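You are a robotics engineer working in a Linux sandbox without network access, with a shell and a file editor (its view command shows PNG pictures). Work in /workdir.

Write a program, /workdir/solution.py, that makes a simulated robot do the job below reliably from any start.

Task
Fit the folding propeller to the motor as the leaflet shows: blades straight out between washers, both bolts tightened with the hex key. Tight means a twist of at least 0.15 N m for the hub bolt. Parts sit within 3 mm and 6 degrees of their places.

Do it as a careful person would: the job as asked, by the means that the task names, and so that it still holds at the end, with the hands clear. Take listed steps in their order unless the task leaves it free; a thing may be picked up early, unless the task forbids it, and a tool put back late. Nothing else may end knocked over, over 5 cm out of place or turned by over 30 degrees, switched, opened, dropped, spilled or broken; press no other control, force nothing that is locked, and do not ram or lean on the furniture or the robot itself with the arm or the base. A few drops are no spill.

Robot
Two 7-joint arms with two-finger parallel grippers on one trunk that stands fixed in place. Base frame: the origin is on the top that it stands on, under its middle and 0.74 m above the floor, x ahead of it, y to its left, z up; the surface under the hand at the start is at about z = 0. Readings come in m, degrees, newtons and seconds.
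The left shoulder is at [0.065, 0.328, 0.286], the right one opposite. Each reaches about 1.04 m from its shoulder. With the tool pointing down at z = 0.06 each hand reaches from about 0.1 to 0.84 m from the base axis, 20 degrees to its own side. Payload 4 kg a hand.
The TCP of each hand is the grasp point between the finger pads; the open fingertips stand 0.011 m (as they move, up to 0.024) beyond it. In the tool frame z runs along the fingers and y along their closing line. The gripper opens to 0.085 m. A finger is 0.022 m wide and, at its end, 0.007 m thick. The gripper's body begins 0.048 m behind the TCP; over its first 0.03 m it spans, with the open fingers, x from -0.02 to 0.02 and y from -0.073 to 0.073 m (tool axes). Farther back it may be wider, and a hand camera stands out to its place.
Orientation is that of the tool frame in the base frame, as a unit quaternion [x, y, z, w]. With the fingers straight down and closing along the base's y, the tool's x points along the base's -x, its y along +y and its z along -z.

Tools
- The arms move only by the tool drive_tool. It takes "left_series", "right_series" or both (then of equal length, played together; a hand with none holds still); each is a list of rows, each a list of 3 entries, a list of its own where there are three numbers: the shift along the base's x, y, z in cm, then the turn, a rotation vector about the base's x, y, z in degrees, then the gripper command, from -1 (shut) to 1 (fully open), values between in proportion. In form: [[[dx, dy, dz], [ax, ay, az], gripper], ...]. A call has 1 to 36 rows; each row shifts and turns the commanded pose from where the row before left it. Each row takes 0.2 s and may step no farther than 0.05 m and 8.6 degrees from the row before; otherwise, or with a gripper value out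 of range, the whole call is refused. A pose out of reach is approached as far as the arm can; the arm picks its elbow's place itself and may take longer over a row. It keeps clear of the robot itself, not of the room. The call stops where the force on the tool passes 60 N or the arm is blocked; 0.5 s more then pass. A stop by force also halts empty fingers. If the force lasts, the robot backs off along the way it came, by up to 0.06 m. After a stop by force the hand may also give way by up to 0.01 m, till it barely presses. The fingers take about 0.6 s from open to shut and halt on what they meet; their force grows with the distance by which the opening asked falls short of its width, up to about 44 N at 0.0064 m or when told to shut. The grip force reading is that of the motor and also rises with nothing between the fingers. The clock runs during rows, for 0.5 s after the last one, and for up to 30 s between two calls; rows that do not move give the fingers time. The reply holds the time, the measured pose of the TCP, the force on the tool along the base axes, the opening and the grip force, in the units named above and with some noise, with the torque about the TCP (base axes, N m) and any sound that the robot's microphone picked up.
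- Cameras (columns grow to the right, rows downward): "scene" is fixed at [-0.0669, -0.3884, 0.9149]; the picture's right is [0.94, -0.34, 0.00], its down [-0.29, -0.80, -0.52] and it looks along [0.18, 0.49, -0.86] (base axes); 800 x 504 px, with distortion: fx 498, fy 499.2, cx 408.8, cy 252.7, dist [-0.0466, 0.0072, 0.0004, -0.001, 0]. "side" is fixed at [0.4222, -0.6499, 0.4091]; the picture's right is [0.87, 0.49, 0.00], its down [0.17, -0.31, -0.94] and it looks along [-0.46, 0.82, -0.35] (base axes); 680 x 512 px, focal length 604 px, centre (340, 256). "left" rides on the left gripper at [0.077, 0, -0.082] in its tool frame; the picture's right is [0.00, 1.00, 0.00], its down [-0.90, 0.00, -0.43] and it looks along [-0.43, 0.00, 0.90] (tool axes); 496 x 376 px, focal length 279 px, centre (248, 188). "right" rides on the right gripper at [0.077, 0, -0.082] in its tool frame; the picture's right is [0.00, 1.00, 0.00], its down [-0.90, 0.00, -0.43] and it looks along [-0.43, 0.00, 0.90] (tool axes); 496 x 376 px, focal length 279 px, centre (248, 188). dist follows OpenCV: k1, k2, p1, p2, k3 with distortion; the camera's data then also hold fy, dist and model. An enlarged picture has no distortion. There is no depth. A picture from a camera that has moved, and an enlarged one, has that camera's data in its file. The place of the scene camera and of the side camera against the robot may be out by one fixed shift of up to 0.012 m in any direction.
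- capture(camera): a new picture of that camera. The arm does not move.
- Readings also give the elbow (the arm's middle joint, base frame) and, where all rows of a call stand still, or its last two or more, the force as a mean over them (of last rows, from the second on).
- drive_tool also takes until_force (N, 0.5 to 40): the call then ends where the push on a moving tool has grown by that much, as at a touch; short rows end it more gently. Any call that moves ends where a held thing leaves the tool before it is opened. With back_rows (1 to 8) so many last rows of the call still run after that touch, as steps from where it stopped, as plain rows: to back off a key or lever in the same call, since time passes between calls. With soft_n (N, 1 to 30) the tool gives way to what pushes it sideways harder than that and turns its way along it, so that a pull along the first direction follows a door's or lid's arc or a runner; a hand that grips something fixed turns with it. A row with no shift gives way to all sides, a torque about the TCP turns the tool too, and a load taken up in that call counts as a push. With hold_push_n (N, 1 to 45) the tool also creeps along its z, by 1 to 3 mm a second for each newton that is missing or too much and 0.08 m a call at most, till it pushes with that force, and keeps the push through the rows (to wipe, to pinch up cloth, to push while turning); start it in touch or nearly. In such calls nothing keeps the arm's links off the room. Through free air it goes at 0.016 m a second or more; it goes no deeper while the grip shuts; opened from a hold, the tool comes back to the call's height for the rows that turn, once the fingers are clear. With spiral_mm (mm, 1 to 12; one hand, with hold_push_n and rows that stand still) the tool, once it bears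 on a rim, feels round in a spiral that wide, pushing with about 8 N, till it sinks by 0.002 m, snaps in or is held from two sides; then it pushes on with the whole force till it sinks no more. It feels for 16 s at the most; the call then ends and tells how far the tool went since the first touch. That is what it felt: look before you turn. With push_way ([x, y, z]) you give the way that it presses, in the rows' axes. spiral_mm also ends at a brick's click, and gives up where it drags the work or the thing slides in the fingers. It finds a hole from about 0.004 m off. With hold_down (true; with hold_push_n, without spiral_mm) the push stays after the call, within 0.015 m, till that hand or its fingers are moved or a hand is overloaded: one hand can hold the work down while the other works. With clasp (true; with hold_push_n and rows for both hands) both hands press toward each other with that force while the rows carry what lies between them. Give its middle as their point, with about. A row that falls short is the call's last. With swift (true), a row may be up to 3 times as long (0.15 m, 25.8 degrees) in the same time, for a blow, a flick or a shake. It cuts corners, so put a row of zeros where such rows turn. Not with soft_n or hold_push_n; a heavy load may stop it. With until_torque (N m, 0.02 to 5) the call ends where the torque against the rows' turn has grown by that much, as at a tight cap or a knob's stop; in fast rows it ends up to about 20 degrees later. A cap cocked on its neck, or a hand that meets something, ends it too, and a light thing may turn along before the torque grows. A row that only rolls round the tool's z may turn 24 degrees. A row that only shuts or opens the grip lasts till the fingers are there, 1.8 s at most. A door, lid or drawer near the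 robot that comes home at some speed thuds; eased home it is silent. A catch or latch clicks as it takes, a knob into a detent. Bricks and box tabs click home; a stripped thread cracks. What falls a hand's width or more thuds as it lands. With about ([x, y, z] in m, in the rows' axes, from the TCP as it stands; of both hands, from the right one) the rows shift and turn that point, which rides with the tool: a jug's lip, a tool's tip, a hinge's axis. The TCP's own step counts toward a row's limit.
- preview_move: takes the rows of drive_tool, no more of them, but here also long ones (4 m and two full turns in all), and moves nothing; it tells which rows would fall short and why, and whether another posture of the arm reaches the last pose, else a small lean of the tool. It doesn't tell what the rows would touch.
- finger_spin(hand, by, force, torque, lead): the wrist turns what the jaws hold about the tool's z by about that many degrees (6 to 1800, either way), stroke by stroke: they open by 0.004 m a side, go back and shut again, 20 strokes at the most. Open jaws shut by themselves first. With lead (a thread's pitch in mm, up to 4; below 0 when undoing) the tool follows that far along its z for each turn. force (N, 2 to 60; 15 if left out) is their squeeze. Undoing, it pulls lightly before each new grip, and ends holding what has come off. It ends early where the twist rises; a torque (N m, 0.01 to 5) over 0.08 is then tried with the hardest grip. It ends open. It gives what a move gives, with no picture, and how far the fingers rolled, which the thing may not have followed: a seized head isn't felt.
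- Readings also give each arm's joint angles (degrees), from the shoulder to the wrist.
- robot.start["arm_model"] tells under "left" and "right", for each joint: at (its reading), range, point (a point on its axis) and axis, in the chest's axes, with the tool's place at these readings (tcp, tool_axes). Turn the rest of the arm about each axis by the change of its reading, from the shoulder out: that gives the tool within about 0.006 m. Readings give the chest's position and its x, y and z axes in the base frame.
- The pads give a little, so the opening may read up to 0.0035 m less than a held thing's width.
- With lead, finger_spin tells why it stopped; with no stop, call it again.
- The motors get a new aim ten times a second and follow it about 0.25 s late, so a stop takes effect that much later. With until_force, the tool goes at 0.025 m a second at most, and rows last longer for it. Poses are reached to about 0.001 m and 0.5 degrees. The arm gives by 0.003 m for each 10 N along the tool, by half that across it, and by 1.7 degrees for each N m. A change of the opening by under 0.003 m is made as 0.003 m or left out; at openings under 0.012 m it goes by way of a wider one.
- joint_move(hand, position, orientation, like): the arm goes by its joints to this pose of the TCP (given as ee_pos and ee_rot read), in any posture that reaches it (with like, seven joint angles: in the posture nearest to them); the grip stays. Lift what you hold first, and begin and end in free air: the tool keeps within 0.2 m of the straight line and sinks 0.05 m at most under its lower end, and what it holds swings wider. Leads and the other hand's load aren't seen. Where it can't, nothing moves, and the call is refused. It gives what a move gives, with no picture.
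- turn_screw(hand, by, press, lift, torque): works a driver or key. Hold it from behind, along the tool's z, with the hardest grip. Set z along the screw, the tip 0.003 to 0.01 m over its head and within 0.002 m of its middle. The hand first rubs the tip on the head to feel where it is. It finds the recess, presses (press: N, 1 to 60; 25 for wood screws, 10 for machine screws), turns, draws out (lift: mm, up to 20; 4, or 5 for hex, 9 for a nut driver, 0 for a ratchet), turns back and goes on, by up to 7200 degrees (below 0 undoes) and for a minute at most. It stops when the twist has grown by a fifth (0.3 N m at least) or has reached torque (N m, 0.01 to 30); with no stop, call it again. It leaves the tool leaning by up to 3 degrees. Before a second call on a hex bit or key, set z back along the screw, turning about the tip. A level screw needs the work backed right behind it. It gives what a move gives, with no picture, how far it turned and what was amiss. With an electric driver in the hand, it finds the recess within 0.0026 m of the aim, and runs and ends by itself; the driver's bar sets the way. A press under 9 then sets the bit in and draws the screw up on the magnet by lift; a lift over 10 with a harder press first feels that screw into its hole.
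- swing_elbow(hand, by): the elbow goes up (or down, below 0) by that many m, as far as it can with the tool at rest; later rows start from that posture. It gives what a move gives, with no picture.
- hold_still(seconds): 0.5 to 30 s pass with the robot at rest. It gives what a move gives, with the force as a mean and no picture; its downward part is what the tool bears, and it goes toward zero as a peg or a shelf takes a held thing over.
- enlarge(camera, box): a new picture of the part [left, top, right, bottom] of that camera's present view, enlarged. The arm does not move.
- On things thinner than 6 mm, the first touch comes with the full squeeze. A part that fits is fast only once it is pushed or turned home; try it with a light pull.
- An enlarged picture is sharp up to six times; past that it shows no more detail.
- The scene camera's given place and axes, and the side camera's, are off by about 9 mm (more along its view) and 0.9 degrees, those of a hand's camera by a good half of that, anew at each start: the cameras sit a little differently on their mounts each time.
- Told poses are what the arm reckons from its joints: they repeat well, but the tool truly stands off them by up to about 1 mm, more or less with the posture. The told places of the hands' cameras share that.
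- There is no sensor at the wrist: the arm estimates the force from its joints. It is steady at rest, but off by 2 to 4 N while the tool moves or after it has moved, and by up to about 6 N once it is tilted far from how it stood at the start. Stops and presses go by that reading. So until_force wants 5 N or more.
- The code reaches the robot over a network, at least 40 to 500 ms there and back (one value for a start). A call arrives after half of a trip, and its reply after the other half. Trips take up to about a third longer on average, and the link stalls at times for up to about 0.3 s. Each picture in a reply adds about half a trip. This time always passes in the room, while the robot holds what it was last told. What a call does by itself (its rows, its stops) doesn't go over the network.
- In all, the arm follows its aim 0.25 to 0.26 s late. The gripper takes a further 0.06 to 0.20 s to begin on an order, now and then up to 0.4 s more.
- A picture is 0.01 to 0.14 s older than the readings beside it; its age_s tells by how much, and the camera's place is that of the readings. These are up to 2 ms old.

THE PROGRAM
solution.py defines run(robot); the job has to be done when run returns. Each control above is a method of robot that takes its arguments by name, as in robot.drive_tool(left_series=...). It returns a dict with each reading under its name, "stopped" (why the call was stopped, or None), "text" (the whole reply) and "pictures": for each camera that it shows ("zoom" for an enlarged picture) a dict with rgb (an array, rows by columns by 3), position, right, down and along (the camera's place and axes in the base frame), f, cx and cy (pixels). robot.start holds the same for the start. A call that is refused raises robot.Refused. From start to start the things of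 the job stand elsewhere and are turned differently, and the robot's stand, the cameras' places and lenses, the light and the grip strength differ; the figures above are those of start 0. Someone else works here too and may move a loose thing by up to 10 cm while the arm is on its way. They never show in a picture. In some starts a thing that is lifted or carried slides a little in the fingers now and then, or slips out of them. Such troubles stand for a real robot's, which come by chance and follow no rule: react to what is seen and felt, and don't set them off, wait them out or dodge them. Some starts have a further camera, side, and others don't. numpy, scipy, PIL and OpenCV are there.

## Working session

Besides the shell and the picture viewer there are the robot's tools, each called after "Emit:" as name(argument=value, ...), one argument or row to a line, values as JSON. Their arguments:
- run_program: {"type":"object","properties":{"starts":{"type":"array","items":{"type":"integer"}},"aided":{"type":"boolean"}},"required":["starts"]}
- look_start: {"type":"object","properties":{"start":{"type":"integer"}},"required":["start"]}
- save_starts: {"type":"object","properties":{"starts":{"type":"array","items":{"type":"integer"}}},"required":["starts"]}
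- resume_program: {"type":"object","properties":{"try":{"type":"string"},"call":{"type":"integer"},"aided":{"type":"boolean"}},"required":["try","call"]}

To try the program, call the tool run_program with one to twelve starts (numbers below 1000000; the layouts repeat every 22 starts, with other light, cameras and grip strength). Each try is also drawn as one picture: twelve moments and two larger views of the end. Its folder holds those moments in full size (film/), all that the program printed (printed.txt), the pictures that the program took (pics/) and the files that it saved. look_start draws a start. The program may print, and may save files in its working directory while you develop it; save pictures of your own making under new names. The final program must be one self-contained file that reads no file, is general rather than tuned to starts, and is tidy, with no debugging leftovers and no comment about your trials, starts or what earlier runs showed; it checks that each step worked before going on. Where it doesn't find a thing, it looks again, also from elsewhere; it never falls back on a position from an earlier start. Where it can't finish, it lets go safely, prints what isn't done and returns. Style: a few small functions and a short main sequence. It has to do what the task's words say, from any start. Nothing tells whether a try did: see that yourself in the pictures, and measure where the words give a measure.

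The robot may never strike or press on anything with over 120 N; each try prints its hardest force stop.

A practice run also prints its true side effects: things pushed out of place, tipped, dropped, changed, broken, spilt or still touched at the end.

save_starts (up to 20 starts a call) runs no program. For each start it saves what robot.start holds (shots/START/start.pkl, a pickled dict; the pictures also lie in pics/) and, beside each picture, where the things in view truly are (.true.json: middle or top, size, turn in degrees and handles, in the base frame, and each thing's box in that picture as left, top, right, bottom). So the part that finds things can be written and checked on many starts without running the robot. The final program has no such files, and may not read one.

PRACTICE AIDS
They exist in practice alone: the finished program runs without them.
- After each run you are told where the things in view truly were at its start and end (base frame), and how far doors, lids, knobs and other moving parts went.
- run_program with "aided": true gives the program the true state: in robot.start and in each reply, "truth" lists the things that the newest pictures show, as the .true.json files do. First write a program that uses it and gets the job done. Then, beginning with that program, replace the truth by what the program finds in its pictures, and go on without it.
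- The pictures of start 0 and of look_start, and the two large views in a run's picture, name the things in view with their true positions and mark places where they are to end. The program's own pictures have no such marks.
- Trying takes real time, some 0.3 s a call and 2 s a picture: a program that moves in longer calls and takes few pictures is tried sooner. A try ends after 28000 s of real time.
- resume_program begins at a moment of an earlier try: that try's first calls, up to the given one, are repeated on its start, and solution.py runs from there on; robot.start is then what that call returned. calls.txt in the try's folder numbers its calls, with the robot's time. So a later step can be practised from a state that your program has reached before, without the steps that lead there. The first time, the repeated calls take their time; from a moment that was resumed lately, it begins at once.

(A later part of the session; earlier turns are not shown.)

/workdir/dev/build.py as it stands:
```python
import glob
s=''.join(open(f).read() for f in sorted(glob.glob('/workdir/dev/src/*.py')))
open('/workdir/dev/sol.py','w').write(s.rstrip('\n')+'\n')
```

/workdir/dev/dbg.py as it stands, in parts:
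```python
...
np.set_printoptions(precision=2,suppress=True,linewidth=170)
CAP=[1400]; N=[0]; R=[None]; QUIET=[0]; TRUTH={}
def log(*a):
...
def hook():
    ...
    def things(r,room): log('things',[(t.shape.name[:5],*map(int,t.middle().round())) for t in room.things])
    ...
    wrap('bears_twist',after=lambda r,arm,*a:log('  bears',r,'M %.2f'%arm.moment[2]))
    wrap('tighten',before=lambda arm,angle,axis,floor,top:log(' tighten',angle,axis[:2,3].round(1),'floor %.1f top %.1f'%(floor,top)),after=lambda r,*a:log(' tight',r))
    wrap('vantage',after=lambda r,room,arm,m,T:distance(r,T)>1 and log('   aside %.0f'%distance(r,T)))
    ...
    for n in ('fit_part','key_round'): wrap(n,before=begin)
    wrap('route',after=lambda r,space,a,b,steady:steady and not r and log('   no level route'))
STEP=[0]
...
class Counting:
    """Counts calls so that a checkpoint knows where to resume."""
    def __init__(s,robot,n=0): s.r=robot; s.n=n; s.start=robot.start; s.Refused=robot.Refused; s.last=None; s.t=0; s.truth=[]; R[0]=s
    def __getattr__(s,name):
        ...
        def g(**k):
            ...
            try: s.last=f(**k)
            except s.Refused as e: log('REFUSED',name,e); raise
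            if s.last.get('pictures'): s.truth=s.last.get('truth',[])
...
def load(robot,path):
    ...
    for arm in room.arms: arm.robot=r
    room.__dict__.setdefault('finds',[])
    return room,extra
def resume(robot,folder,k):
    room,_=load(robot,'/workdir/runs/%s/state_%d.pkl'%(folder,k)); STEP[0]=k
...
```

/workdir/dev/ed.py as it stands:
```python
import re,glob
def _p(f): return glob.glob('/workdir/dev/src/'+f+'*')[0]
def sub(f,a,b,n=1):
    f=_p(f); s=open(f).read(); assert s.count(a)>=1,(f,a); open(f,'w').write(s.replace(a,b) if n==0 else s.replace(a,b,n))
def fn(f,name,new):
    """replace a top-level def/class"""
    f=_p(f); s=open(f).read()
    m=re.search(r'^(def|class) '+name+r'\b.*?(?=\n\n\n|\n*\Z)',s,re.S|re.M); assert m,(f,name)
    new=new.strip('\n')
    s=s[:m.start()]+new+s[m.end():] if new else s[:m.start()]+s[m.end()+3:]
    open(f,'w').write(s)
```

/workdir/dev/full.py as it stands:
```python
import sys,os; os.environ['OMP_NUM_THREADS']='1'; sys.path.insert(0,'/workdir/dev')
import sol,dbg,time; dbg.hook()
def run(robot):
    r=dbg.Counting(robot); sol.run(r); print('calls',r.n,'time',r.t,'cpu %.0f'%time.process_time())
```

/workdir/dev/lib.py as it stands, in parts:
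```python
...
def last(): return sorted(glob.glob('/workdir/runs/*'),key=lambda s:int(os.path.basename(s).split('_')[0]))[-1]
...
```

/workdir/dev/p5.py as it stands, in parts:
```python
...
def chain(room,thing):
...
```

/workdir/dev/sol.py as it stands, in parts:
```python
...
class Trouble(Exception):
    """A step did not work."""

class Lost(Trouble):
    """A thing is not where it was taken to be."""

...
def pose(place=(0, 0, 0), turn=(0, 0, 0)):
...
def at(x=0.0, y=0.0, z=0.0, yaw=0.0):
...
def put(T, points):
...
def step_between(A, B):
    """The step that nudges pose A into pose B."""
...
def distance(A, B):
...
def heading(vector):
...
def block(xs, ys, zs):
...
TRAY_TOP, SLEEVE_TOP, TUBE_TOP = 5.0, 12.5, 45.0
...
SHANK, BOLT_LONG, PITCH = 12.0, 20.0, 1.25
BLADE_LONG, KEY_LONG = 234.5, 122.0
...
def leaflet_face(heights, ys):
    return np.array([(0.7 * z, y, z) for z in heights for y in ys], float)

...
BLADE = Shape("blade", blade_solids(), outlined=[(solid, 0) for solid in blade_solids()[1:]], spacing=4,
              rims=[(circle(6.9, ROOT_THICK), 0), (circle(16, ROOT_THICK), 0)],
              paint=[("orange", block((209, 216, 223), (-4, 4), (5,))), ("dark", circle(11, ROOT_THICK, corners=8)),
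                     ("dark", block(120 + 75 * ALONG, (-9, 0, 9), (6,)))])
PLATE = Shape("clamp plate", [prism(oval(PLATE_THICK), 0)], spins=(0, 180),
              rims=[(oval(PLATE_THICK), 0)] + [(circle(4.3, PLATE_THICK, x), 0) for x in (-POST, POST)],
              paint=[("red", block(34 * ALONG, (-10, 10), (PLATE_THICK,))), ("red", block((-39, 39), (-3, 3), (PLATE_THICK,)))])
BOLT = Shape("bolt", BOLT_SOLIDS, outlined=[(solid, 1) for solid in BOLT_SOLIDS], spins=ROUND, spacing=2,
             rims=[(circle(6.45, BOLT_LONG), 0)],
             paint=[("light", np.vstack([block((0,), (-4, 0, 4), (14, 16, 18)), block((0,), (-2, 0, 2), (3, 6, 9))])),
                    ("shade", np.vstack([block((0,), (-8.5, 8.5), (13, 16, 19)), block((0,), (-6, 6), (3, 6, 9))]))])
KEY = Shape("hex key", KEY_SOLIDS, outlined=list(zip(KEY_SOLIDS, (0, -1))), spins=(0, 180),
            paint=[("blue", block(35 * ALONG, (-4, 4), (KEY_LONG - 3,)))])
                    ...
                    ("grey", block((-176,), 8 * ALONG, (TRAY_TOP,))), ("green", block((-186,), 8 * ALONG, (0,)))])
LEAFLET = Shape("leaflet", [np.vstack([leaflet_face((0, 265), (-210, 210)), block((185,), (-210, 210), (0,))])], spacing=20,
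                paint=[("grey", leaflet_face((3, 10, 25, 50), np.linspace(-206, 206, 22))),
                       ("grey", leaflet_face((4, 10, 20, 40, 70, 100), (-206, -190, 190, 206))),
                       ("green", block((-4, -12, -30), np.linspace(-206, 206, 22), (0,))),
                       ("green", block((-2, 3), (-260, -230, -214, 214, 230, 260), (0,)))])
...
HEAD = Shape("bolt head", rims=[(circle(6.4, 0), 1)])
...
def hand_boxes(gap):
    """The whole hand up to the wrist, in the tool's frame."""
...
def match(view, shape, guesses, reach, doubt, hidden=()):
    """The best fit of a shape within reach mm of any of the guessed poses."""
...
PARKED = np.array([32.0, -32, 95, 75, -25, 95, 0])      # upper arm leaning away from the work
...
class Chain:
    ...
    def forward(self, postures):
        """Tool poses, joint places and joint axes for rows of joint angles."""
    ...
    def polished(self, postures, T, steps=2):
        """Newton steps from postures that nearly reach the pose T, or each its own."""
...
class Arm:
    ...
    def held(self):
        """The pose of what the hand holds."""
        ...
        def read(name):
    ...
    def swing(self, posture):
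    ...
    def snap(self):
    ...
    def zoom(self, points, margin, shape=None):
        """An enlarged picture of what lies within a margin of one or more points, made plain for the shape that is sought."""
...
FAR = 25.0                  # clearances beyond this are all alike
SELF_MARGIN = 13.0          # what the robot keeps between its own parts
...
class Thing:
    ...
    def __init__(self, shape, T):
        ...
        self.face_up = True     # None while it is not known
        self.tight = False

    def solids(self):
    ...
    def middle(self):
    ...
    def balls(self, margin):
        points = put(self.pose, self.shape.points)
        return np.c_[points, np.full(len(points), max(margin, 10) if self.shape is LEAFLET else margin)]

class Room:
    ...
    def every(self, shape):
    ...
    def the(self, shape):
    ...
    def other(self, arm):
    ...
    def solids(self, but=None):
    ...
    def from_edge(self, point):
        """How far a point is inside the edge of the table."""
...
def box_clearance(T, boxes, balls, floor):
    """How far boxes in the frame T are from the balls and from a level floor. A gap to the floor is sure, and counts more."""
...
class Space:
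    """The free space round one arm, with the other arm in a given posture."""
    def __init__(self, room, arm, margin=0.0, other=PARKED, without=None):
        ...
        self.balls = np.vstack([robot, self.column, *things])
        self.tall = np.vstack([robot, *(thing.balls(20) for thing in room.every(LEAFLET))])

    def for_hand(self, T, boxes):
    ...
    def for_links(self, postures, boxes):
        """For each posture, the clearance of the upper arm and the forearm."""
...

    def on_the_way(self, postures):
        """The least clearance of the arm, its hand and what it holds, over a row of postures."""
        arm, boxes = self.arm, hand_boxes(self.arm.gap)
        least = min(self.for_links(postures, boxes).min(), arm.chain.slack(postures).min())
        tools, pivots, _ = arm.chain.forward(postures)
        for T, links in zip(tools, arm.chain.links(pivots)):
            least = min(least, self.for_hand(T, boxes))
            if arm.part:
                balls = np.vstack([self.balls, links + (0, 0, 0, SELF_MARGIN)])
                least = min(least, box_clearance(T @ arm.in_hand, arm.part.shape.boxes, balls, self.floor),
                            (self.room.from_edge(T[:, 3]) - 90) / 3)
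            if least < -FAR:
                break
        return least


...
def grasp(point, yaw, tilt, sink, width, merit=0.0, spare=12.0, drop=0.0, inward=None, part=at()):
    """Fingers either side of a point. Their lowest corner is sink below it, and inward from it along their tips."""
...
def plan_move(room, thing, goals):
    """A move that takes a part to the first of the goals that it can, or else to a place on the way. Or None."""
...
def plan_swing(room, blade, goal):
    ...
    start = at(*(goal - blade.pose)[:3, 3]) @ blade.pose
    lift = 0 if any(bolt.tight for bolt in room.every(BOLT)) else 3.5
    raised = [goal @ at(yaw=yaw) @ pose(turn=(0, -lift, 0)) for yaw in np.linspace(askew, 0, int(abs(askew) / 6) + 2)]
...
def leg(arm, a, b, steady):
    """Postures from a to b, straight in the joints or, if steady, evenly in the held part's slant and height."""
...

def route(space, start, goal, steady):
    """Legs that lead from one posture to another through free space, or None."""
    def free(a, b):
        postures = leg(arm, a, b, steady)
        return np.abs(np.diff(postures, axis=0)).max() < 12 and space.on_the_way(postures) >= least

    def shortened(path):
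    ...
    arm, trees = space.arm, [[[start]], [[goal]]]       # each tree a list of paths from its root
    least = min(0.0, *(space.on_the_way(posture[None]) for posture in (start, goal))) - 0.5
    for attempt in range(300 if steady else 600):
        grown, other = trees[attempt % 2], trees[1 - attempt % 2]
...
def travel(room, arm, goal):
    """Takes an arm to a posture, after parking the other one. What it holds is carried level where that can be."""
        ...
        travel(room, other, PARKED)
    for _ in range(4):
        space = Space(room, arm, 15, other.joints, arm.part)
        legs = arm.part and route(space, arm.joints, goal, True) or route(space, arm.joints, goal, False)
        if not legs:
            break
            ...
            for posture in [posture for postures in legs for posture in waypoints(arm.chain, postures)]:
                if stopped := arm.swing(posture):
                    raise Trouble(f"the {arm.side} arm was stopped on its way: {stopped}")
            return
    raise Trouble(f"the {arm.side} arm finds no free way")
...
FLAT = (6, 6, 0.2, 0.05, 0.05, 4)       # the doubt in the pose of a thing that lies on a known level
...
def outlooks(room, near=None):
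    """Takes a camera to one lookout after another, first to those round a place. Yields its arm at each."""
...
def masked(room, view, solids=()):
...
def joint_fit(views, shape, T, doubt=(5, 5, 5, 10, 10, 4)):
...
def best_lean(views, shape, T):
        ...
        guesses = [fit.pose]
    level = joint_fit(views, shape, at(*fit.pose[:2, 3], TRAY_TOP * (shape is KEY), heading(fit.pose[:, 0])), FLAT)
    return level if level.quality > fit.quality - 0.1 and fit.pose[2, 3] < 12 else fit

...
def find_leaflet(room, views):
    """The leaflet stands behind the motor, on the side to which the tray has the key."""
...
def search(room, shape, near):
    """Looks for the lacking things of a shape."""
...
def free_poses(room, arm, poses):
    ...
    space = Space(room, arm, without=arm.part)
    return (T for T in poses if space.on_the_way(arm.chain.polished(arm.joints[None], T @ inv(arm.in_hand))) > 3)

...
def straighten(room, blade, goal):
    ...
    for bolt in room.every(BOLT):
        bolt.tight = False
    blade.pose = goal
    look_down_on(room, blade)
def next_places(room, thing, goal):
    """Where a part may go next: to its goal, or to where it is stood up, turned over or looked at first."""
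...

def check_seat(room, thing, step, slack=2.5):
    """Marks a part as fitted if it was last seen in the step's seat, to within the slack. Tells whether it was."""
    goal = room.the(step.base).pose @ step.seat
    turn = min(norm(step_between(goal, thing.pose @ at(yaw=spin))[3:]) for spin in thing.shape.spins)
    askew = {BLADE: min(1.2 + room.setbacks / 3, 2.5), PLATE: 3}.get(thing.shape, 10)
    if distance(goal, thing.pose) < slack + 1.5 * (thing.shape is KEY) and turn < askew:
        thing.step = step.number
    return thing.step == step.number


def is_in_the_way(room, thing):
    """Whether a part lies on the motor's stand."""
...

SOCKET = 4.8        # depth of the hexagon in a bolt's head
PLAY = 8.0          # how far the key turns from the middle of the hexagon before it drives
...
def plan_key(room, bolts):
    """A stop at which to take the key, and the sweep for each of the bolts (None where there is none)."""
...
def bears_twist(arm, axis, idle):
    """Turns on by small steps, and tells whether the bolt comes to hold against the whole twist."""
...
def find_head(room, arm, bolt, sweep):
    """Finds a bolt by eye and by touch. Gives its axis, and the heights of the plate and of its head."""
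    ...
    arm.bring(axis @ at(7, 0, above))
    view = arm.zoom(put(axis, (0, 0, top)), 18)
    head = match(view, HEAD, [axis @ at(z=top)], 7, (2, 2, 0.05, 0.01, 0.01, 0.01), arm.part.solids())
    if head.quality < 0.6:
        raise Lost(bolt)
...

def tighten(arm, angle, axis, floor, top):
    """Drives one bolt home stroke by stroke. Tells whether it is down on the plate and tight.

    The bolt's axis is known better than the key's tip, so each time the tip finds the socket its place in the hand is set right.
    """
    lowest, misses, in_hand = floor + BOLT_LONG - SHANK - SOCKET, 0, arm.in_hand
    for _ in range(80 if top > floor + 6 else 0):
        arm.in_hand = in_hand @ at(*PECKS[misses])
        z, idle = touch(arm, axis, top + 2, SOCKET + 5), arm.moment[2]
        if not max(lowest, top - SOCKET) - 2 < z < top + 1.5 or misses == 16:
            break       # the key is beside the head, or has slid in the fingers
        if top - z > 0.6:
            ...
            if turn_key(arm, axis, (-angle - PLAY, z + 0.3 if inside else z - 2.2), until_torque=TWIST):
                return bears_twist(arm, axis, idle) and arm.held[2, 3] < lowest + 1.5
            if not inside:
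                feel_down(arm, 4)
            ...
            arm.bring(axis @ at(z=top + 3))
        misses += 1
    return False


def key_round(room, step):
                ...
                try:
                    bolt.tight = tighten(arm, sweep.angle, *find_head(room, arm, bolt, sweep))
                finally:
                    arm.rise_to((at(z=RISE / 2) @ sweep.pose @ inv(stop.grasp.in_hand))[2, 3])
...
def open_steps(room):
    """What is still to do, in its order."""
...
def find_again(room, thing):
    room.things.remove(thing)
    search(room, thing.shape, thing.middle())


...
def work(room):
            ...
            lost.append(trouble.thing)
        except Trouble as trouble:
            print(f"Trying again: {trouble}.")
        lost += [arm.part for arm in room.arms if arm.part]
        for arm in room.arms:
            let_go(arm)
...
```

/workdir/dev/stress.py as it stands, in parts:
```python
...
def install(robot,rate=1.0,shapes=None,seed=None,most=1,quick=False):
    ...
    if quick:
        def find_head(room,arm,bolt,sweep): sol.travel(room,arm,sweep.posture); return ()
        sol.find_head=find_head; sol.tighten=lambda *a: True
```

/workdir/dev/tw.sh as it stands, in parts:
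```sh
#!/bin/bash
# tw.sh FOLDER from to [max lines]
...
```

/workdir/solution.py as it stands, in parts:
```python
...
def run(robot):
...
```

```bash
cd /workdir/dev; cat > e_tmp.py <<'EOF'
from ed import *
# leaflet
sub('b','return np.array([(0.7 * z, y, z) for z in heights for y in ys], float)','return np.array([(0.57 * z, y, z) for z in heights for y in ys], float)')
sub('b','[np.vstack([leaflet_face((0, 265), (-210, 210)), block((185,), (-210, 210), (0,))])], spacing=20,','[np.vstack([leaflet_face((0, 265), (-210, 210)), block((190,), (-210, 210), (0, 265))])], spacing=20,')
sub('e','max(margin, 10) if self.shape is LEAFLET else margin)]','margin + 10 * (self.shape is LEAFLET))]')
sub('e','''        self.tight = False
''','''        self.firm = False       # a bolt that has borne the whole twist
        self.tight = False      # one that is also down on the plate
''')
sub('e','''    def on_the_way(self, postures):
        """The least clearance of the arm, its hand and what it holds, over a row of postures."""
        arm, boxes = self.arm, hand_boxes(self.arm.gap)
        least = min(self.for_links(postures, boxes).min(), arm.chain.slack(postures).min())
        tools, pivots, _ = arm.chain.forward(postures)
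        for T, links in zip(tools, arm.chain.links(pivots)):
            least = min(least, self.for_hand(T, boxes))
            if arm.part:
                balls = np.vstack([self.balls, links + (0, 0, 0, SELF_MARGIN)])
                least = min(least, box_clearance(T @ arm.in_hand, arm.part.shape.boxes, balls, self.floor),
                            (self.room.from_edge(T[:, 3]) - 90) / 3)
            if least < -FAR:
                break
        return least
''','''    def clearances(self, postures):
        """Yields, for each posture, the least clearance of the arm, its hand and what it holds."""
        arm, boxes = self.arm, hand_boxes(self.arm.gap)
        tools, pivots, _ = arm.chain.forward(postures)
        for T, links, *gaps in zip(tools, arm.chain.links(pivots), self.for_links(postures, boxes), arm.chain.slack(postures)):
            if arm.part:
                balls = np.vstack([self.balls, links + (0, 0, 0, SELF_MARGIN)])
                gaps += [box_clearance(T @ arm.in_hand, arm.part.shape.boxes, balls, self.floor),
                         (self.room.from_edge(T[:, 3]) - 90) / 3]
            yield min(self.for_hand(T, boxes), *gaps)
''')
sub('h','space.on_the_way(arm.chain.polished(arm.joints[None], T @ inv(arm.in_hand))) > 3)','min(space.clearances(arm.chain.polished(arm.joints[None], T @ inv(arm.in_hand)))) > 3)')
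sub('f','''def route(space, start, goal, steady):
    """Legs that lead from one posture to another through free space, or None."""
    def free(a, b):
        postures = leg(arm, a, b, steady)
        return np.abs(np.diff(postures, axis=0)).max() < 12 and space.on_the_way(postures) >= least
''','''def route(space, start, goal, steady, spare):
    """Legs that lead from one posture to another, or None. Only near an end may they have less clearance than is to spare."""
    def free(a, b):
        postures = leg(arm, a, b, steady)
        needs = (at_ends + 0.15 * cdist(postures, [start, goal]) - 0.5).min(1).clip(max=spare)
        return np.abs(np.diff(postures, axis=0)).max() < 12 and all(map(np.greater, space.clearances(postures), needs))
''')
sub('f','''    least = min(0.0, *(space.on_the_way(posture[None]) for posture in (start, goal))) - 0.5
''','''    at_ends = list(space.clearances(np.array([start, goal])))
''')
sub('f','''    for _ in range(4):
        space = Space(room, arm, 15, other.joints, arm.part)
        legs = arm.part and route(space, arm.joints, goal, True) or route(space, arm.joints, goal, False)
''','''    for spare in (0, 5, 10, 15):        # a way that the robot refuses has passed too close to itself
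        space = Space(room, arm, 15, other.joints, arm.part)
        legs = arm.part and route(space, arm.joints, goal, True, spare) or route(space, arm.joints, goal, False, spare)
''')
sub('f','''                if stopped := arm.swing(posture):
                    raise Trouble(f"the {arm.side} arm was stopped on its way: {stopped}")
''','''                if arm.swing(posture):
                    raise Bump(f"the {arm.side} arm was stopped on its way")
''')
sub('a','''class Lost(Trouble):''','''class Bump(Trouble):
    """An arm has met something on its way."""


class Lost(Trouble):''')
sub('j','''        except Trouble as trouble:
            print(f"Trying again: {trouble}.")
''','''        except Trouble as trouble:
            print(f"Trying again: {trouble}.")
            lost += room.every(LEAFLET) if isinstance(trouble, Bump) else []       # the one tall thing that is loose
''')
sub('j','''    room.things.remove(thing)
    search(room, thing.shape, thing.middle())
''','''    if thing.shape is LEAFLET:      # till it is seen, the arms keep clear of where it was
        views = [masked(room, arm.snap()) for arm in islice(outlooks(room), 4)]
        thing.pose = next(iter(find_leaflet(room, views)), thing.pose)
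    else:
        room.things.remove(thing)
        search(room, thing.shape, thing.middle())
''')
# key in its tube
sub('g','''    level = joint_fit(views, shape, at(*fit.pose[:2, 3], TRAY_TOP * (shape is KEY), heading(fit.pose[:, 0])), FLAT)
''','''    upright = at(*(fit.pose @ mark)[:2, 3], TRAY_TOP * (shape is KEY), heading(fit.pose[:, 0])) @ at(*-mark[:2, 3])
    level = joint_fit(views, shape, upright, FLAT)
''')
fn('h','check_seat','''def check_seat(room, thing, step, slack=2.5):
    """Marks a part as fitted if it was last seen in the step's seat, to within the slack. Tells whether it was."""
    goal, mark = room.the(step.base).pose @ step.seat, at()
    turn = min(norm(step_between(goal, thing.pose @ at(yaw=spin))[3:]) for spin in thing.shape.spins)
    askew = {BLADE: min(1.2 + room.setbacks / 3, 2.5), PLATE: 3, KEY: 20}.get(thing.shape, 10)
    if thing.shape is KEY:      # it may lean in its tube, and its handle shows best
        mark, slack = at(z=KEY_LONG - 9), 9
    if distance(goal @ mark, thing.pose @ mark) < slack and turn < askew:
        thing.step = step.number
    return thing.step == step.number
''')
# tightening
sub('h','''        bolt.tight = False
''','''        bolt.firm = bolt.tight = False
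''')
sub('f','any(bolt.tight for bolt in room.every(BOLT))','any(bolt.firm for bolt in room.every(BOLT))')
sub('i','''    view = arm.zoom(put(axis, (0, 0, top)), 18)
    head = match(view, HEAD, [axis @ at(z=top)], 7, (2, 2, 0.05, 0.01, 0.01, 0.01), arm.part.solids())
''','''    guess = axis @ at(z=max(top, floor + HEAD_HIGH))
    head = match(arm.zoom(guess[:3, 3], 18), HEAD, [guess], 7, (2, 2, 0.05, 0.01, 0.01, 0.01), arm.part.solids())
''')
sub('i','''SOCKET = 4.8 ''','''HEAD_HIGH = BOLT_LONG - SHANK
SOCKET = 4.8 ''')
sub('i','''def tighten(arm, angle, axis, floor, top):
    """Drives one bolt home stroke by stroke. Tells whether it is down on the plate and tight.
''','''def tighten(arm, bolt, angle, axis, floor, top):
    """Drives one bolt home stroke by stroke, and notes whether it has come to be firm and tight.
''')
sub('i','''    lowest, misses, in_hand = floor + BOLT_LONG - SHANK - SOCKET, 0, arm.in_hand
    for _ in range(80 if top > floor + 6 else 0):
''','''    lowest, misses, in_hand = floor + HEAD_HIGH - SOCKET, 0, arm.in_hand
    for _ in range(80):
''')
sub('i','''            break       # the key is beside''','''            return      # the key is beside''')
sub('i','''                return bears_twist(arm, axis, idle) and arm.held[2, 3] < lowest + 1.5
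''','''                bolt.firm = bears_twist(arm, axis, idle)
                bolt.tight = bolt.firm and arm.held[2, 3] < lowest + 1.5
                return
''')
sub('i','''        misses += 1
    return False
''','''        misses += 1
''')
sub('i','''                    bolt.tight = tighten(arm, sweep.angle, *find_head(room, arm, bolt, sweep))
''','''                    axis, floor, top = find_head(room, arm, bolt, sweep)
                    bolt.tight = bolt.firm and abs(top - floor - HEAD_HIGH) < 0.8
                    if not bolt.tight and top > floor + HEAD_HIGH - 2:
                        tighten(arm, bolt, sweep.angle, axis, floor, top)
''')
EOF
python3 e_tmp.py && python3 build.py; python3 - <<'EOF'
s=open('/workdir/dev/dbg.py').read()
s=s.replace("""before=lambda arm,angle,axis,floor,top:log(' tighten',angle,axis[:2,3].round(1),'floor %.1f top %.1f'%(floor,top)),after=lambda r,*a:log(' tight',r))""","""before=lambda arm,b,angle,axis,floor,top:log(' tighten',angle,axis[:2,3].round(1),'floor %.1f top %.1f'%(floor,top)),after=lambda r,arm,b,*a:log(' tight','True' if b.tight else 'firm' if b.firm else 'False'))""")
s=s.replace("lambda r,space,a,b,steady:steady and not r and log('   no level route')","lambda r,space,a,b,steady,spare:not r and log('   no route',steady,spare,a.round(),b.round())")
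s=s.replace("log('REFUSED',name,e); raise","log('REFUSED',name,e,k.get('hand'),np.round(k.get('like',0)),'from',np.round(s.joints.get(k.get('hand'),0))); raise\n            for side in ('left','right'): s.joints[side]=s.last.get(side+'_joint angles',s.joints.get(side))")
s=s.replace("s.truth=[]; R[0]=s","s.truth=[]; s.joints={}; R[0]=s")
s=s.replace("    room.__dict__.setdefault('finds',[])\n","    room.__dict__.setdefault('finds',[])\n    for t in room.things: t.__dict__.setdefault('firm',t.tight)\n")
s=s.replace("CAP=[1400]","CAP=[1700]")
open('/workdir/dev/dbg.py','w').write(s)
s=open('/workdir/dev/stress.py').read()
s=s.replace("sol.travel(room,arm,sweep.posture); return ()","sol.travel(room,arm,sweep.posture); bolt.firm=True; return at(),0,8")
open('/workdir/dev/stress.py','w').write(s)
EOF
cat > o28.py <<'EOF'
"""plans and routes on saved states"""
import sys,glob,time,os; os.environ['OMP_NUM_THREADS']='1'; sys.path.insert(0,'/workdir/dev')
import sol,dbg,pickle
from sol import *
for d in sys.argv[1:]:
  out=[]
  for f in sorted(glob.glob('/workdir/runs/%s/state_*.pkl'%d),key=lambda f:int(f.split('_')[-1][:-4]))[:14]:
    room,_=pickle.load(open(f,'rb'))
    for t in room.things: t.__dict__.setdefault('firm',t.tight)
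    step=open_steps(room)[0]; t0=time.time()
    if step.work is not fit_part:
        try: stop,sw=plan_key(room,room.every(BOLT)); out.append('key %s %s'%(stop.arm.side[0],[s and s.angle for s in sw]))
        except Trouble as e: out.append(str(e))
        break
    goal=room.the(step.base).pose@step.seat
    for thing in sorted((t for t in room.every(step.shape) if not t.step),key=lambda t:distance(t.pose,goal)):
        if m:=plan_move(room,thing,next_places(room,thing,goal)): break
    if not m: out.append('S%d NOPLAN'%step.number); continue
    arm=m.first.arm; arm.gap=46
    r1=route(Space(room,arm,15),arm.joints,m.first.posture,False,0)
    arm.part,arm.in_hand,arm.gap=thing,m.first.grasp.in_hand,m.first.grasp.width
    sp=Space(room,arm,15,PARKED,thing); r2=route(sp,m.first.posture,m.second.posture,True,0); r3=r2 or route(sp,m.first.posture,m.second.posture,False,0)
    out.append('S%d%s %s/%s%s %.0fs'%(step.number,'' if distance(m.second.pose,goal)<10 else 'r',r1 and len(r1),r3 and len(r3),'' if r2 else '*',time.time()-t0))
  print(d,'; '.join(out),flush=True)
EOF
(python3 o28.py 071_start17 071_start5 071_start46 > /tmp/x1 2>&1 & python3 o28.py 071_start47 071_start53 071_start57 > /tmp/x2 2>&1; wait); cat /tmp/x1 /tmp/x2
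```

```text
071_start17 S1 2/1 1s; S2 2/1 1s; S3 1/2 1s; S4r 2/1 9s; S5 2/1 1s; S6 3/3 2s; S7 NOPLAN; S7 NOPLAN; S7 NOPLAN; S7 NOPLAN; S7 NOPLAN; S7 1/1 0s; S8 2/2 1s; S8 1/1 0s
071_start5 S1 1/2 2s; S2 2/2 1s; S3 3/6* 11s; S4 3/3* 16s; S5 2/1 1s; S6 2/2 1s; S7 1/2 0s; S8 2/2 1s; S9r 2/4 12s; S9r 3/1 1s; S9 2/2 1s; key r [180, 60]
071_start46 S1 2/2 2s; S2 3/2 1s; S3 1/3 2s; S4 1/4* 12s; S5 1/2 1s; S6 2/2 1s; S6 2/3 2s; S6 NOPLAN; S6 NOPLAN; S6 2/2 2s; S7 2/1 1s; S8r 2/2 8s; S9r 2/3 6s; S9r 1/2 1s
071_start47 S1 1/2 2s; S2 2/2 1s; S3 1/2 3s; S4 1/1 0s; S5 2/2 2s; S5 2/2 2s; S5 2/1 1s; S5 1/2 1s; S5 1/1 1s; S5 1/1 1s; S6 1/2 1s; S7 1/1 0s; S8 1/2 1s; S9r 2/4 3s
071_start53 S1 1/1 0s; S2 1/2 0s; S3r 1/3 7s; S3r 1/2 9s; S3 2/3 2s; S4 1/2 1s; S4 1/2 1s; S5 2/1 0s; S6 1/2 0s; S7 2/2 0s; S8 2/1 0s; S9 1/1 0s; key l [180, 180]
071_start57 S1 1/1 0s; S2 2/1 1s; S3 1/3 1s; S3 1/2 1s; S4 2/2 1s; S5 1/1 0s; S6 3/1 1s; S6 1/2 0s; S6 1/1 0s; S7 1/1 0s; S8r 1/2 8s; S8r 1/2 8s; S8r 1/1 9s; S8r 2/1 0s
```

```bash
cd /workdir/dev; cat > e_tmp.py <<'EOF'
from ed import *
sub('b','block((190,), (-210, 210), (0, 265))','block((190,), (-210, 210), (0,))')
sub('e','thing.balls(20) for thing in room.every(LEAFLET)','thing.balls(12) for thing in room.every(LEAFLET)')
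EOF
python3 e_tmp.py && python3 build.py && cd .. && cp dev/full.py solution.py
```

```text
(no output)
```

Emit:
run_program(
  starts=[39,71,36,32,45,51],
  aided=true,
)

```text
start 39: the program ran to its end; ended at 1245 s after 629 calls; force stops 0; side effects: none; picture: runs/074_start39/film.png
truly, at the start (base frame, m): propeller blade middle [0.076, 0.54, 0.007], turned -19.0 degrees; nylon washer middle [0.055, -0.075, 0.016], turned -90.0 degrees; nylon washer middle [0.102, -0.075, 0.016], turned -90.0 degrees; propeller blade middle [0.119, 0.742, 0.007], turned 127.0 degrees; nylon washer middle [0.055, -0.125, 0.016], turned -90.0 degrees; nylon washer middle [0.102, -0.125, 0.016], turned -90.0 degrees; clamp plate middle [0.208, 0.027, 0.004], turned -138.0 degrees; hub bolt middle [0.145, -0.075, 0.015], turned -90.0 degrees; hub bolt middle [0.145, -0.125, 0.015], turned -90.0 degrees; t-handle hex key middle [0.205, -0.1, 0.066], turned -90.0 degrees; leaflet middle [0.374, 0.343, 0.133], turned -74.0 degrees; tape measure middle [0.52, -0.27, 0.033], turned -107.0 degrees; washer carton middle [0.545, 0.755, 0.035], turned -86.0 degrees
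truly, at the end (base frame, m): propeller blade middle [0.154, 0.113, 0.061], turned -90.0 degrees; nylon washer middle [0.155, 0.223, 0.053], turned -105.0 degrees; nylon washer middle [0.155, 0.277, 0.053], turned 153.0 degrees; propeller blade middle [0.155, 0.387, 0.061], turned 90.0 degrees; nylon washer middle [0.155, 0.223, 0.065], turned 103.0 degrees; nylon washer middle [0.155, 0.277, 0.065], turned 119.0 degrees; clamp plate middle [0.155, 0.25, 0.07], turned 90.0 degrees; hub bolt middle [0.155, 0.223, 0.072], turned 12.0 degrees; hub bolt middle [0.155, 0.277, 0.072], turned 10.0 degrees
Trying again: the left arm finds no free way.
calls 629 time 1244.6 cpu 80

start 71: the program ran to its end; ended at 2729 s after 1016 calls; force stops 1, the hardest at 66 N; side effects: props tape measure was pushed out of place; picture: runs/074_start71/film.png
truly, at the start (base frame, m): propeller blade middle [0.174, 0.548, 0.007], turned -1.0 degrees; nylon washer middle [0.055, -0.075, 0.016], turned -90.0 degrees; nylon washer middle [0.102, -0.075, 0.016], turned -90.0 degrees; propeller blade middle [0.173, 0.7, 0.007], turned 158.0 degrees; nylon washer middle [0.055, -0.125, 0.016], turned -90.0 degrees; nylon washer middle [0.102, -0.125, 0.016], turned -90.0 degrees; clamp plate middle [0.025, 0.141, 0.004], turned 59.0 degrees; hub bolt middle [0.145, -0.075, 0.015], turned -90.0 degrees; hub bolt middle [0.149, -0.106, 0.011], turned 100.0 degrees; leaflet middle [0.315, 0.222, 0.133], turned -90.0 degrees; t-handle hex key middle [0.205, -0.1, 0.066], turned -90.0 degrees; washer carton middle [0.545, 0.755, 0.035], turned -86.0 degrees
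truly, at the end (base frame, m): propeller blade middle [0.155, 0.386, 0.061], turned 90.0 degrees; nylon washer middle [0.155, 0.223, 0.053], turned -105.0 degrees; nylon washer middle [0.154, 0.277, 0.053], turned -60.0 degrees; propeller blade middle [0.477, 0.09, 0.014], turned 109.0 degrees; nylon washer middle [0.055, -0.125, 0.016], turned -90.0 degrees; nylon washer middle [0.102, -0.125, 0.016], turned -90.0 degrees; clamp plate middle [0.025, 0.141, 0.004], turned 59.0 degrees; hub bolt middle [0.145, -0.075, 0.015], turned -90.0 degrees; hub bolt middle [0.149, -0.106, 0.011], turned 100.0 degrees
Stopped: it does not work to fit a blade. Not done: fit a blade, fit a washer, fit a washer, fit a clamp plate, fit a bolt, fit a bolt, tighten a bolt, tighten a bolt.
calls 1016 time 2729.4 cpu 302

start 36: the program ran to its end; ended at 1771 s after 793 calls; force stops 0; side effects: none; picture: runs/074_start36/film.png
truly, at the start (base frame, m): propeller blade middle [0.212, 0.494, 0.007], turned -172.0 degrees; nylon washer middle [0.055, -0.075, 0.016], turned -90.0 degrees; nylon washer middle [0.102, -0.075, 0.016], turned -90.0 degrees; propeller blade middle [0.123, 0.591, 0.007], turned -6.0 degrees; nylon washer middle [0.055, -0.125, 0.016], turned -90.0 degrees; nylon washer middle [0.102, -0.125, 0.016], turned -90.0 degrees; clamp plate middle [0.043, 0.181, 0.004], turned -101.0 degrees; hub bolt middle [0.145, -0.075, 0.015], turned -90.0 degrees; hub bolt middle [0.145, -0.125, 0.015], turned -90.0 degrees; leaflet middle [0.388, 0.144, 0.133], turned -89.0 degrees; t-handle hex key middle [0.205, -0.1, 0.066], turned -90.0 degrees; tape measure middle [0.52, -0.27, 0.033], turned -107.0 degrees; washer carton middle [0.545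, 0.755, 0.035], turned -86.0 degrees
truly, at the end (base frame, m): propeller blade middle [0.156, 0.386, 0.061], turned 90.0 degrees; nylon washer middle [0.155, 0.223, 0.053], turned -105.0 degrees; nylon washer middle [0.156, 0.277, 0.053], turned 128.0 degrees; propeller blade middle [0.154, 0.114, 0.061], turned -90.0 degrees; nylon washer middle [0.154, 0.223, 0.065], turned 105.0 degrees; nylon washer middle [0.155, 0.277, 0.065], turned 116.0 degrees; clamp plate middle [0.154, 0.25, 0.07], turned -90.0 degrees; hub bolt middle [0.155, 0.223, 0.072], turned -1.0 degrees; hub bolt middle [0.155, 0.277, 0.072], turned 11.0 degrees
calls 793 time 1771.0 cpu 83

start 32: the program crashed; ended at 3682 s after 1700 calls; force stops 0; side effects: fp key is still touched; picture: runs/074_start32/film.png
truly, at the start (base frame, m): propeller blade middle [0.146, 0.569, 0.007], turned 2.0 degrees; nylon washer middle [0.055, -0.075, 0.016], turned -90.0 degrees; nylon washer middle [0.102, -0.075, 0.016], turned -90.0 degrees; propeller blade middle [0.157, 0.712, 0.007], turned 21.0 degrees; nylon washer middle [0.055, -0.125, 0.016], turned -90.0 degrees; nylon washer middle [0.102, -0.125, 0.016], turned -90.0 degrees; clamp plate middle [0.121, -0.232, 0.004], turned 165.0 degrees; hub bolt middle [0.145, -0.075, 0.015], turned -90.0 degrees; hub bolt middle [0.145, -0.125, 0.015], turned -90.0 degrees; t-handle hex key middle [0.205, -0.1, 0.066], turned -90.0 degrees; leaflet middle [0.451, 0.159, 0.133], turned -86.0 degrees; tape measure middle [0.52, -0.27, 0.033], turned -107.0 degrees; washer carton middle [0.545, 0.755, 0.035], turned -86.0 degrees
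truly, at the end (base frame, m): propeller blade middle [0.154, 0.114, 0.061], turned -91.0 degrees; nylon washer middle [0.155, 0.223, 0.053], turned -107.0 degrees; nylon washer middle [0.155, 0.277, 0.053], turned -57.0 degrees; propeller blade middle [0.155, 0.386, 0.061], turned 90.0 degrees; nylon washer middle [0.154, 0.223, 0.065], turned 102.0 degrees; nylon washer middle [0.155, 0.277, 0.065], turned 117.0 degrees; clamp plate middle [0.154, 0.25, 0.07], turned 90.0 degrees; hub bolt middle [0.155, 0.223, 0.072], turned -7.0 degrees; hub bolt middle [0.155, 0.277, 0.072], turned 15.0 degrees; t-handle hex key middle [0.152, 0.24, 0.147], turned 44.0 degrees; leaflet middle [0.451, 0.159, 0.133], turned -86.0 degrees
^^^^^^^^^^^^^^^^^^
  File "/workdir/dev/sol.py", line 678, in drive
    return self.call("drive_tool", path, **{f"{self.side}_series": rows}, **options)
           ~~~~~~~~~^^^^^^^^^^^^^^^^^^^^^^^^^^^^^^^^^^^^^^^^^^^^^^^^^^^^^^^^^^^^^^^^
  File "/workdir/dev/sol.py", line 658, in call
    reply = getattr(self.robot, control)(**arguments)
  File "/workdir/dev/dbg.py", line 101, in g
    if s.n>CAP[0]: raise SystemError('dev cap')
                   ^^^^^^^^^^^^^^^^^^^^^^^^^^^^
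SystemError: dev cap

During handling of the above exception, another exception occurred:

Traceback (most recent call last):
  File "solution.py", line 4, in run
    r=dbg.Counting(robot); sol.run(r); print('calls',r.n,'time',r.t,'cpu %.0f'%time.process_time())
                           ~~~~~~~^^^
  File "/workdir/dev/sol.py", line 2072, in run
    work(room)
    ~~~~^^^^^^
  File "/workdir/dev/sol.py", line 2030, in work
    steps[0].work(room, steps[0])
    ~~~~~~~~~~~~~^^^^^^^^^^^^^^^^
  File "/workdir/dev/dbg.py", line 47, in g
    try: r=f(*a,**k)
           ~^^^^^^^^
  File "/workdir/dev/sol.py", line 1968, in key_round
    set_down(room, home)
    ~~~~~~~~^^^^^^^^^^^^
  File "/workdir/dev/dbg.py", line 47, in g
    try: r=f(*a,**k)
           ~^^^^^^^^
  File "/workdir/dev/sol.py", line 1702, in set_down
    travel(room, arm, stop.posture)
    ~~~~~~^^^^^^^^^^^^^^^^^^^^^^^^^
  File "/workdir/dev/dbg.py", line 47, in g
    try: r=f(*a,**k)
           ~^^^^^^^^
  File "/workdir/dev/sol.py", line 1221, in travel
    if arm.swing(posture):
       ~~~~~~~~~^^^^^^^^^
  File "/workdir/dev/sol.py", line 695, in swing
    return self.call("joint_move", [T], hand=self.side, position=(T[:3, 3] / 1000).tolist(),
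           ~~~~~~~~~^^^^^^^^^^^^^^^^^^^^^^^^^^^^^^^^^^^^^^^^^^^^^^^^^^^^^^^^^^^^^^^^^^^^^^^^
  File "/workdir/dev/sol.py", line 658, in call
    reply = getattr(self.robot, control)(**arguments)
  File "/workdir/dev/dbg.py", line 101, in g
    if s.n>CAP[0]: raise SystemError('dev cap')
                   ^^^^^^^^^^^^^^^^^^^^^^^^^^^^
SystemError: dev cap

start 45: the program crashed; ended at 3938 s after 1700 calls; force stops 0; side effects: fp key is still touched; picture: runs/074_start45/film.png
truly, at the start (base frame, m): propeller blade middle [0.184, -0.017, 0.007], turned 163.0 degrees; nylon washer middle [0.245, 0.575, 0.016], turned 90.0 degrees; nylon washer middle [0.198, 0.575, 0.016], turned 90.0 degrees; propeller blade middle [0.203, -0.157, 0.007], turned -12.0 degrees; nylon washer middle [0.245, 0.625, 0.016], turned 90.0 degrees; nylon washer middle [0.198, 0.625, 0.016], turned 90.0 degrees; clamp plate middle [0.262, 0.17, 0.004], turned -158.0 degrees; hub bolt middle [0.137, 0.566, 0.012], turned 32.0 degrees; hub bolt middle [0.158, 0.605, 0.012], turned -40.0 degrees; t-handle hex key middle [0.095, 0.6, 0.066], turned 90.0 degrees; tape measure middle [-0.22, 0.77, 0.033], turned 73.0 degrees
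truly, at the end (base frame, m): propeller blade middle [0.145, 0.387, 0.061], turned 90.0 degrees; nylon washer middle [0.145, 0.222, 0.053], turned 14.0 degrees; nylon washer middle [0.146, 0.276, 0.053], turned 47.0 degrees; propeller blade middle [0.145, 0.114, 0.061], turned -90.0 degrees; nylon washer middle [0.146, 0.223, 0.065], turned -70.0 degrees; nylon washer middle [0.145, 0.278, 0.065], turned 105.0 degrees; clamp plate middle [0.146, 0.25, 0.07], turned -90.0 degrees; hub bolt middle [0.145, 0.277, 0.073], turned 164.0 degrees; hub bolt middle [0.145, 0.223, 0.072], turned -108.0 degrees; t-handle hex key middle [0.145, 0.277, 0.147], turned 15.0 degrees; leaflet middle [-0.125, 0.316, 0.133], turned 97.0 degrees
^^^^^^^^^^^^^^^^^^
  File "/workdir/dev/sol.py", line 678, in drive
    return self.call("drive_tool", path, **{f"{self.side}_series": rows}, **options)
           ~~~~~~~~~^^^^^^^^^^^^^^^^^^^^^^^^^^^^^^^^^^^^^^^^^^^^^^^^^^^^^^^^^^^^^^^^
  File "/workdir/dev/sol.py", line 658, in call
    reply = getattr(self.robot, control)(**arguments)
  File "/workdir/dev/dbg.py", line 101, in g
    if s.n>CAP[0]: raise SystemError('dev cap')
                   ^^^^^^^^^^^^^^^^^^^^^^^^^^^^
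SystemError: dev cap

During handling of the above exception, another exception occurred:

Traceback (most recent call last):
  File "solution.py", line 4, in run
    r=dbg.Counting(robot); sol.run(r); print('calls',r.n,'time',r.t,'cpu %.0f'%time.process_time())
                           ~~~~~~~^^^
  File "/workdir/dev/sol.py", line 2072, in run
    work(room)
    ~~~~^^^^^^
  File "/workdir/dev/sol.py", line 2030, in work
    steps[0].work(room, steps[0])
    ~~~~~~~~~~~~~^^^^^^^^^^^^^^^^
  File "/workdir/dev/dbg.py", line 47, in g
    try: r=f(*a,**k)
           ~^^^^^^^^
  File "/workdir/dev/sol.py", line 1968, in key_round
    set_down(room, home)
    ~~~~~~~~^^^^^^^^^^^^
  File "/workdir/dev/dbg.py", line 47, in g
    try: r=f(*a,**k)
           ~^^^^^^^^
  File "/workdir/dev/sol.py", line 1702, in set_down
    travel(room, arm, stop.posture)
    ~~~~~~^^^^^^^^^^^^^^^^^^^^^^^^^
  File "/workdir/dev/dbg.py", line 47, in g
    try: r=f(*a,**k)
           ~^^^^^^^^
  File "/workdir/dev/sol.py", line 1221, in travel
    if arm.swing(posture):
       ~~~~~~~~~^^^^^^^^^
  File "/workdir/dev/sol.py", line 695, in swing
    return self.call("joint_move", [T], hand=self.side, position=(T[:3, 3] / 1000).tolist(),
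           ~~~~~~~~~^^^^^^^^^^^^^^^^^^^^^^^^^^^^^^^^^^^^^^^^^^^^^^^^^^^^^^^^^^^^^^^^^^^^^^^^
  File "/workdir/dev/sol.py", line 658, in call
    reply = getattr(self.robot, control)(**arguments)
  File "/workdir/dev/dbg.py", line 101, in g
    if s.n>CAP[0]: raise SystemError('dev cap')
                   ^^^^^^^^^^^^^^^^^^^^^^^^^^^^
SystemError: dev cap

start 51: the program ran to its end; ended at 1491 s after 664 calls; force stops 0; side effects: none; picture: runs/074_start51/film.png
truly, at the start (base frame, m): propeller blade middle [0.176, -0.504, 0.007], turned -148.0 degrees; nylon washer middle [0.245, 0.075, 0.016], turned 90.0 degrees; nylon washer middle [0.198, 0.075, 0.016], turned 90.0 degrees; propeller blade middle [0.096, -0.687, 0.007], turned -177.0 degrees; nylon washer middle [0.245, 0.125, 0.016], turned 90.0 degrees; nylon washer middle [0.198, 0.125, 0.016], turned 90.0 degrees; clamp plate middle [0.063, -0.21, 0.004], turned -107.0 degrees; hub bolt middle [0.155, 0.075, 0.015], turned 90.0 degrees; hub bolt middle [0.139, 0.126, 0.012], turned 37.0 degrees
truly, at the end (base frame, m): propeller blade middle [0.146, -0.114, 0.061], turned 89.0 degrees; nylon washer middle [0.145, -0.277, 0.053], turned -88.0 degrees; nylon washer middle [0.145, -0.223, 0.053], turned -120.0 degrees; propeller blade middle [0.145, -0.387, 0.061], turned -90.0 degrees; nylon washer middle [0.145, -0.277, 0.065], turned 119.0 degrees; nylon washer middle [0.145, -0.223, 0.065], turned -103.0 degrees; clamp plate middle [0.145, -0.25, 0.07], turned -90.0 degrees; hub bolt middle [0.145, -0.223, 0.072], turned -171.0 degrees; hub bolt middle [0.145, -0.277, 0.072], turned 58.0 degrees
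calls 664 time 1491.2 cpu 61
```

```bash
cd /workdir; python3 dev/dr.py '074_start71' '074_start32' '074_start45' '074_start36' | sed 's/the hand met something above the[a-z ]*/met/g; s/!fit_part(neither arm can bring a hex key to)/NB/g' | cut -c1-900; grep -h "REFUSED" runs/074*/trace.txt | sed 's/joint_move it found no way there; nothing moved//; s/  */ /g; s/\. / /g' | cut -c1-120 | head -20
```

```text
== 074_start32

87 S3 p !set_down F[164 371 66]3° p !set_down F[313 646 6]0° p !pick F[313 646 6]0° p !pick F[313 646 6]0° p !pick F[313 646 6]0° p !pick F[313 646 6]0° p !pick F[313 646 6]0° p !travel F[259 350 6]0°(off 5 true 168°) p !set_down F[130 702 6]0° p !pick F[313 646 6]0° p !pick F[313 646 6]0° p !pick F[313 646 6]0° p 
764 S4 drag F[371 645 6]0° p 
959 S10 p F p F p !pick F[206 -97 100]3° p F p T !travel F[131 -54 8]87°(off 4 true 90°) p !pick F[126 -37 27]180°(off 52 true 90°) drag F[131 -54 10]92°(off 4 true 90°) p !pick F[125 -54 18]81°(off 3 true 90°) p !pick F[125 -54 16]82° p p p f
SystemError: dev cap
== 074_start36

41 S1 p !travel F[158 107 9]0° p 
145 S4 p !travel F[137 583 6]0° p !pick F[108 669 6]0° p 
349 S10 p F p F p F T p F F p T
calls 793 time 1771.0 cpu 83
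== 074_start45
F[156 607 11]90° 
78 S2 p !travel F[205 464 1]0° p 
218 S7 p !pick F[304 247 5]1° p 
274 S8 p p p p 
356 S9 p !pick F[138 801 6]75° p p !travel F[58 644 6]90° p p !travel F[190 450 12]93°(off 227 true 0°) p !pick F[186 51 14]75°(off 172 true 0°) p !pick F[161 255 58]75°(off 30 true 0°) !plan_drag F[164 225 48]75°(off 30 true 0°) !plan_drag F[156 248 48]90°(off 30 true 0°) !plan_drag F[157 245 48]90°(off 30 true 0°) !plan_drag F[195 722 8]180° drag F[207 726 6]75° p p 
1355 S10 p F p T F p F p
SystemError: dev cap
== 074_start71

85 S3 p !travel F[231 490 6]0° p !pick F[244 493 6]0° p !set_down F[149 371 59]1° swing 
237 S4 p !travel F[210 156 10]6° p !set_down F[401 128 6]0°(off 8 true 18°) drag F[469 95 13]23° !plan_drag F[470 94 15]23° !plan_drag F[470 94 14]23° !plan_drag F[470 94 13]22° !plan_drag F[470 94 13]23° !plan_drag F[469 94 15]23° !plan_drag F[469 94 16]24° !plan_drag F[469 95 13]23° !plan_drag F[470 94 14]23° !plan_drag F[470 94 13]23° !plan_drag F[470 94 14]22° !plan_drag F[469 94 15]23° !plan_drag F[469 95 13]23° !plan_drag F[469 95 13]23° !plan_drag F[470 94 14]23° !plan_drag F[469 93 13]23° !plan_drag F[469 93 13]23° !plan_drag F[470 94 14]23° !plan_drag F[481 75 13]23° !plan_drag F[481 75 13]23° !plan_drag F[483 74 14]23° !plan_drag F[481 75 13]23° !plan_drag F[482 74 14]24°
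calls 1016 time 2729.4 cpu 302
[929] REFUSED right [ 73 37 23 79 -34 85 137.] from [117 24 33 103 -25 32 20.]
[14] REFUSED left [ 34 23 7 22 13 137 79.] from [ 34 48 -11 15 10 117 143.]
```

```bash
cd /workdir; dev/tw.sh 074_start32 87 330 200 | grep -v "look_down\|inspect\|fallen\|STEP\|search\|aside" | cut -c1-140 | head -44
```

```text
[87] #17 look_again washer q0.97 n132 [0.2 0.1 0.2 0 0 0 ] T-s [-0.2 0.3 -0.5] yaw -45.9 tilt 0.0
[87] pick blade l m-6.1 t35 yaw-177 at [35 564 -0.] w 32 44
[93] #18 look_again blade q0.70 n226 [1.2 0.4 0 0 0 -0.2] T-s [0.2 0.2 0.7] yaw -0.5 tilt 0.0
[96] feel False short 0.1 F [0 -1 2.] 
[98] gap 31.9
[98] set l m-10.2 t35 yaw-90 at [155 277 55.]
[98] no route True 0 [-88 49 67 134 -56 81 -163.] [-68 -31 -115 137 -4 55 -131.]
[104] #19 line_up posts q0.77 n60 [-0.4 0 0 0 0 0 ] 
[105] #20 check_hold blade q0.50 n206 [-0.1 1.1 -0.6 1.1 -0.2 -0.4] T-s [8.1 -0.6 -14.3] yaw -4.5 tilt 7.0
[107] feel True short 1.9 F [0 0 2.] z 55.4
[111] #21 look_again blade q0.36 n163 [0 0.6 0 0 0 -0.4] T-s [9.6 -0.5 4.2] yaw -5.6 tilt 4.0
[111] !! in set_down : a blade is lost
[154] #27 round blade 5 face None slant 3 T-s [-0.7 -0.5 -1.6] yaw -0.3 tilt 4.0
[154] found [164 371 66.] slant 3 T-s [-0.7 -0.5 -1.6] yaw -0.3 tilt 4.0
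[159] pick blade l m-6.8 t36 yaw84 at [155 278 63.] w 41 53.0
[162] #29 look_again blade q0.93 n153 [1 0.3 -7.4 2.9 -5.3 0.1] T-s [-0.9 -0.5 -0.8] yaw -0.4 tilt 4.0
[165] feel False short 0.3 F [0 0 5.] 
[167] gap 41.4
[167] set l m-5.6 t35 yaw51 at [255 573 8.]
[171] feel False short -0.6 F [-2 2 3.] z 6.5
[173] !! in set_down : a blade is lost
[197] #31 round blade 5 face True slant 0 T-s [0.3 -0.2 0.7] yaw -0.0 tilt 0.0
[197] found [313 646 6.] slant 0 T-s [0.3 -0.2 0.7] yaw -0.0 tilt 0.0
[205] pick blade r m-8.7 t45 yaw-109 at [254 573 0.] w 32 44
[218] #34 look_again blade q0.77 n231 [-0.4 0.1 0 0 0 0.1] T-s [0.8 -0.4 0.7] yaw -0.1 tilt 0.0
[220] TEXT right hand out of reach, approached as far as the arm can: row 3 (row 3: the arm would meet the other arm; short by 0.011 m and 0
[221] feel False short 14.0 F [0 2 1.] 
[224] !! in pick : a blade is lost
[252] #36 round blade 5 face True slant 0 T-s [0.2 -0.2 0.7] yaw 0.1 tilt 0.0
[252] found [313 646 6.] slant 0 T-s [0.2 -0.2 0.7] yaw 0.1 tilt 0.0
[258] pick blade r m-11.5 t45 yaw-109 at [254 573 0.] w 32 44
[269] #39 look_again blade q0.79 n232 [-0.4 0.2 0 0 0 0.2] T-s [0.8 -0.6 0.7] yaw -0.1 tilt 0.0
[271] TEXT right hand out of reach, approached as far as the arm can: row 3 (row 3: the arm would meet the other arm; short by 0.011 m and 0
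[272] feel False short 13.8 F [-1 2 1.] 
[275] !! in pick : a blade is lost
[298] #41 round blade 5 face True slant 0 T-s [0.1 0 0.7] yaw -0.1 tilt 0.0
[298] found [313 646 6.] slant 0 T-s [0.1 0 0.7] yaw -0.1 tilt 0.0
[304] pick blade r m-14.9 t45 yaw-109 at [254 573 0.] w 32 44
[316] #44 look_again blade q0.77 n231 [-0.8 0.8 0 0 0 0 ] T-s [0.8 -0.8 0.7] yaw -0.1 tilt 0.0
[318] TEXT right hand out of reach, approached as far as the arm can: row 3 (row 3: the arm would meet the other arm; short by 0.012 m and 0
[319] feel False short 14.1 F [-1 1 1.] 
[322] !! in pick : a blade is lost
```

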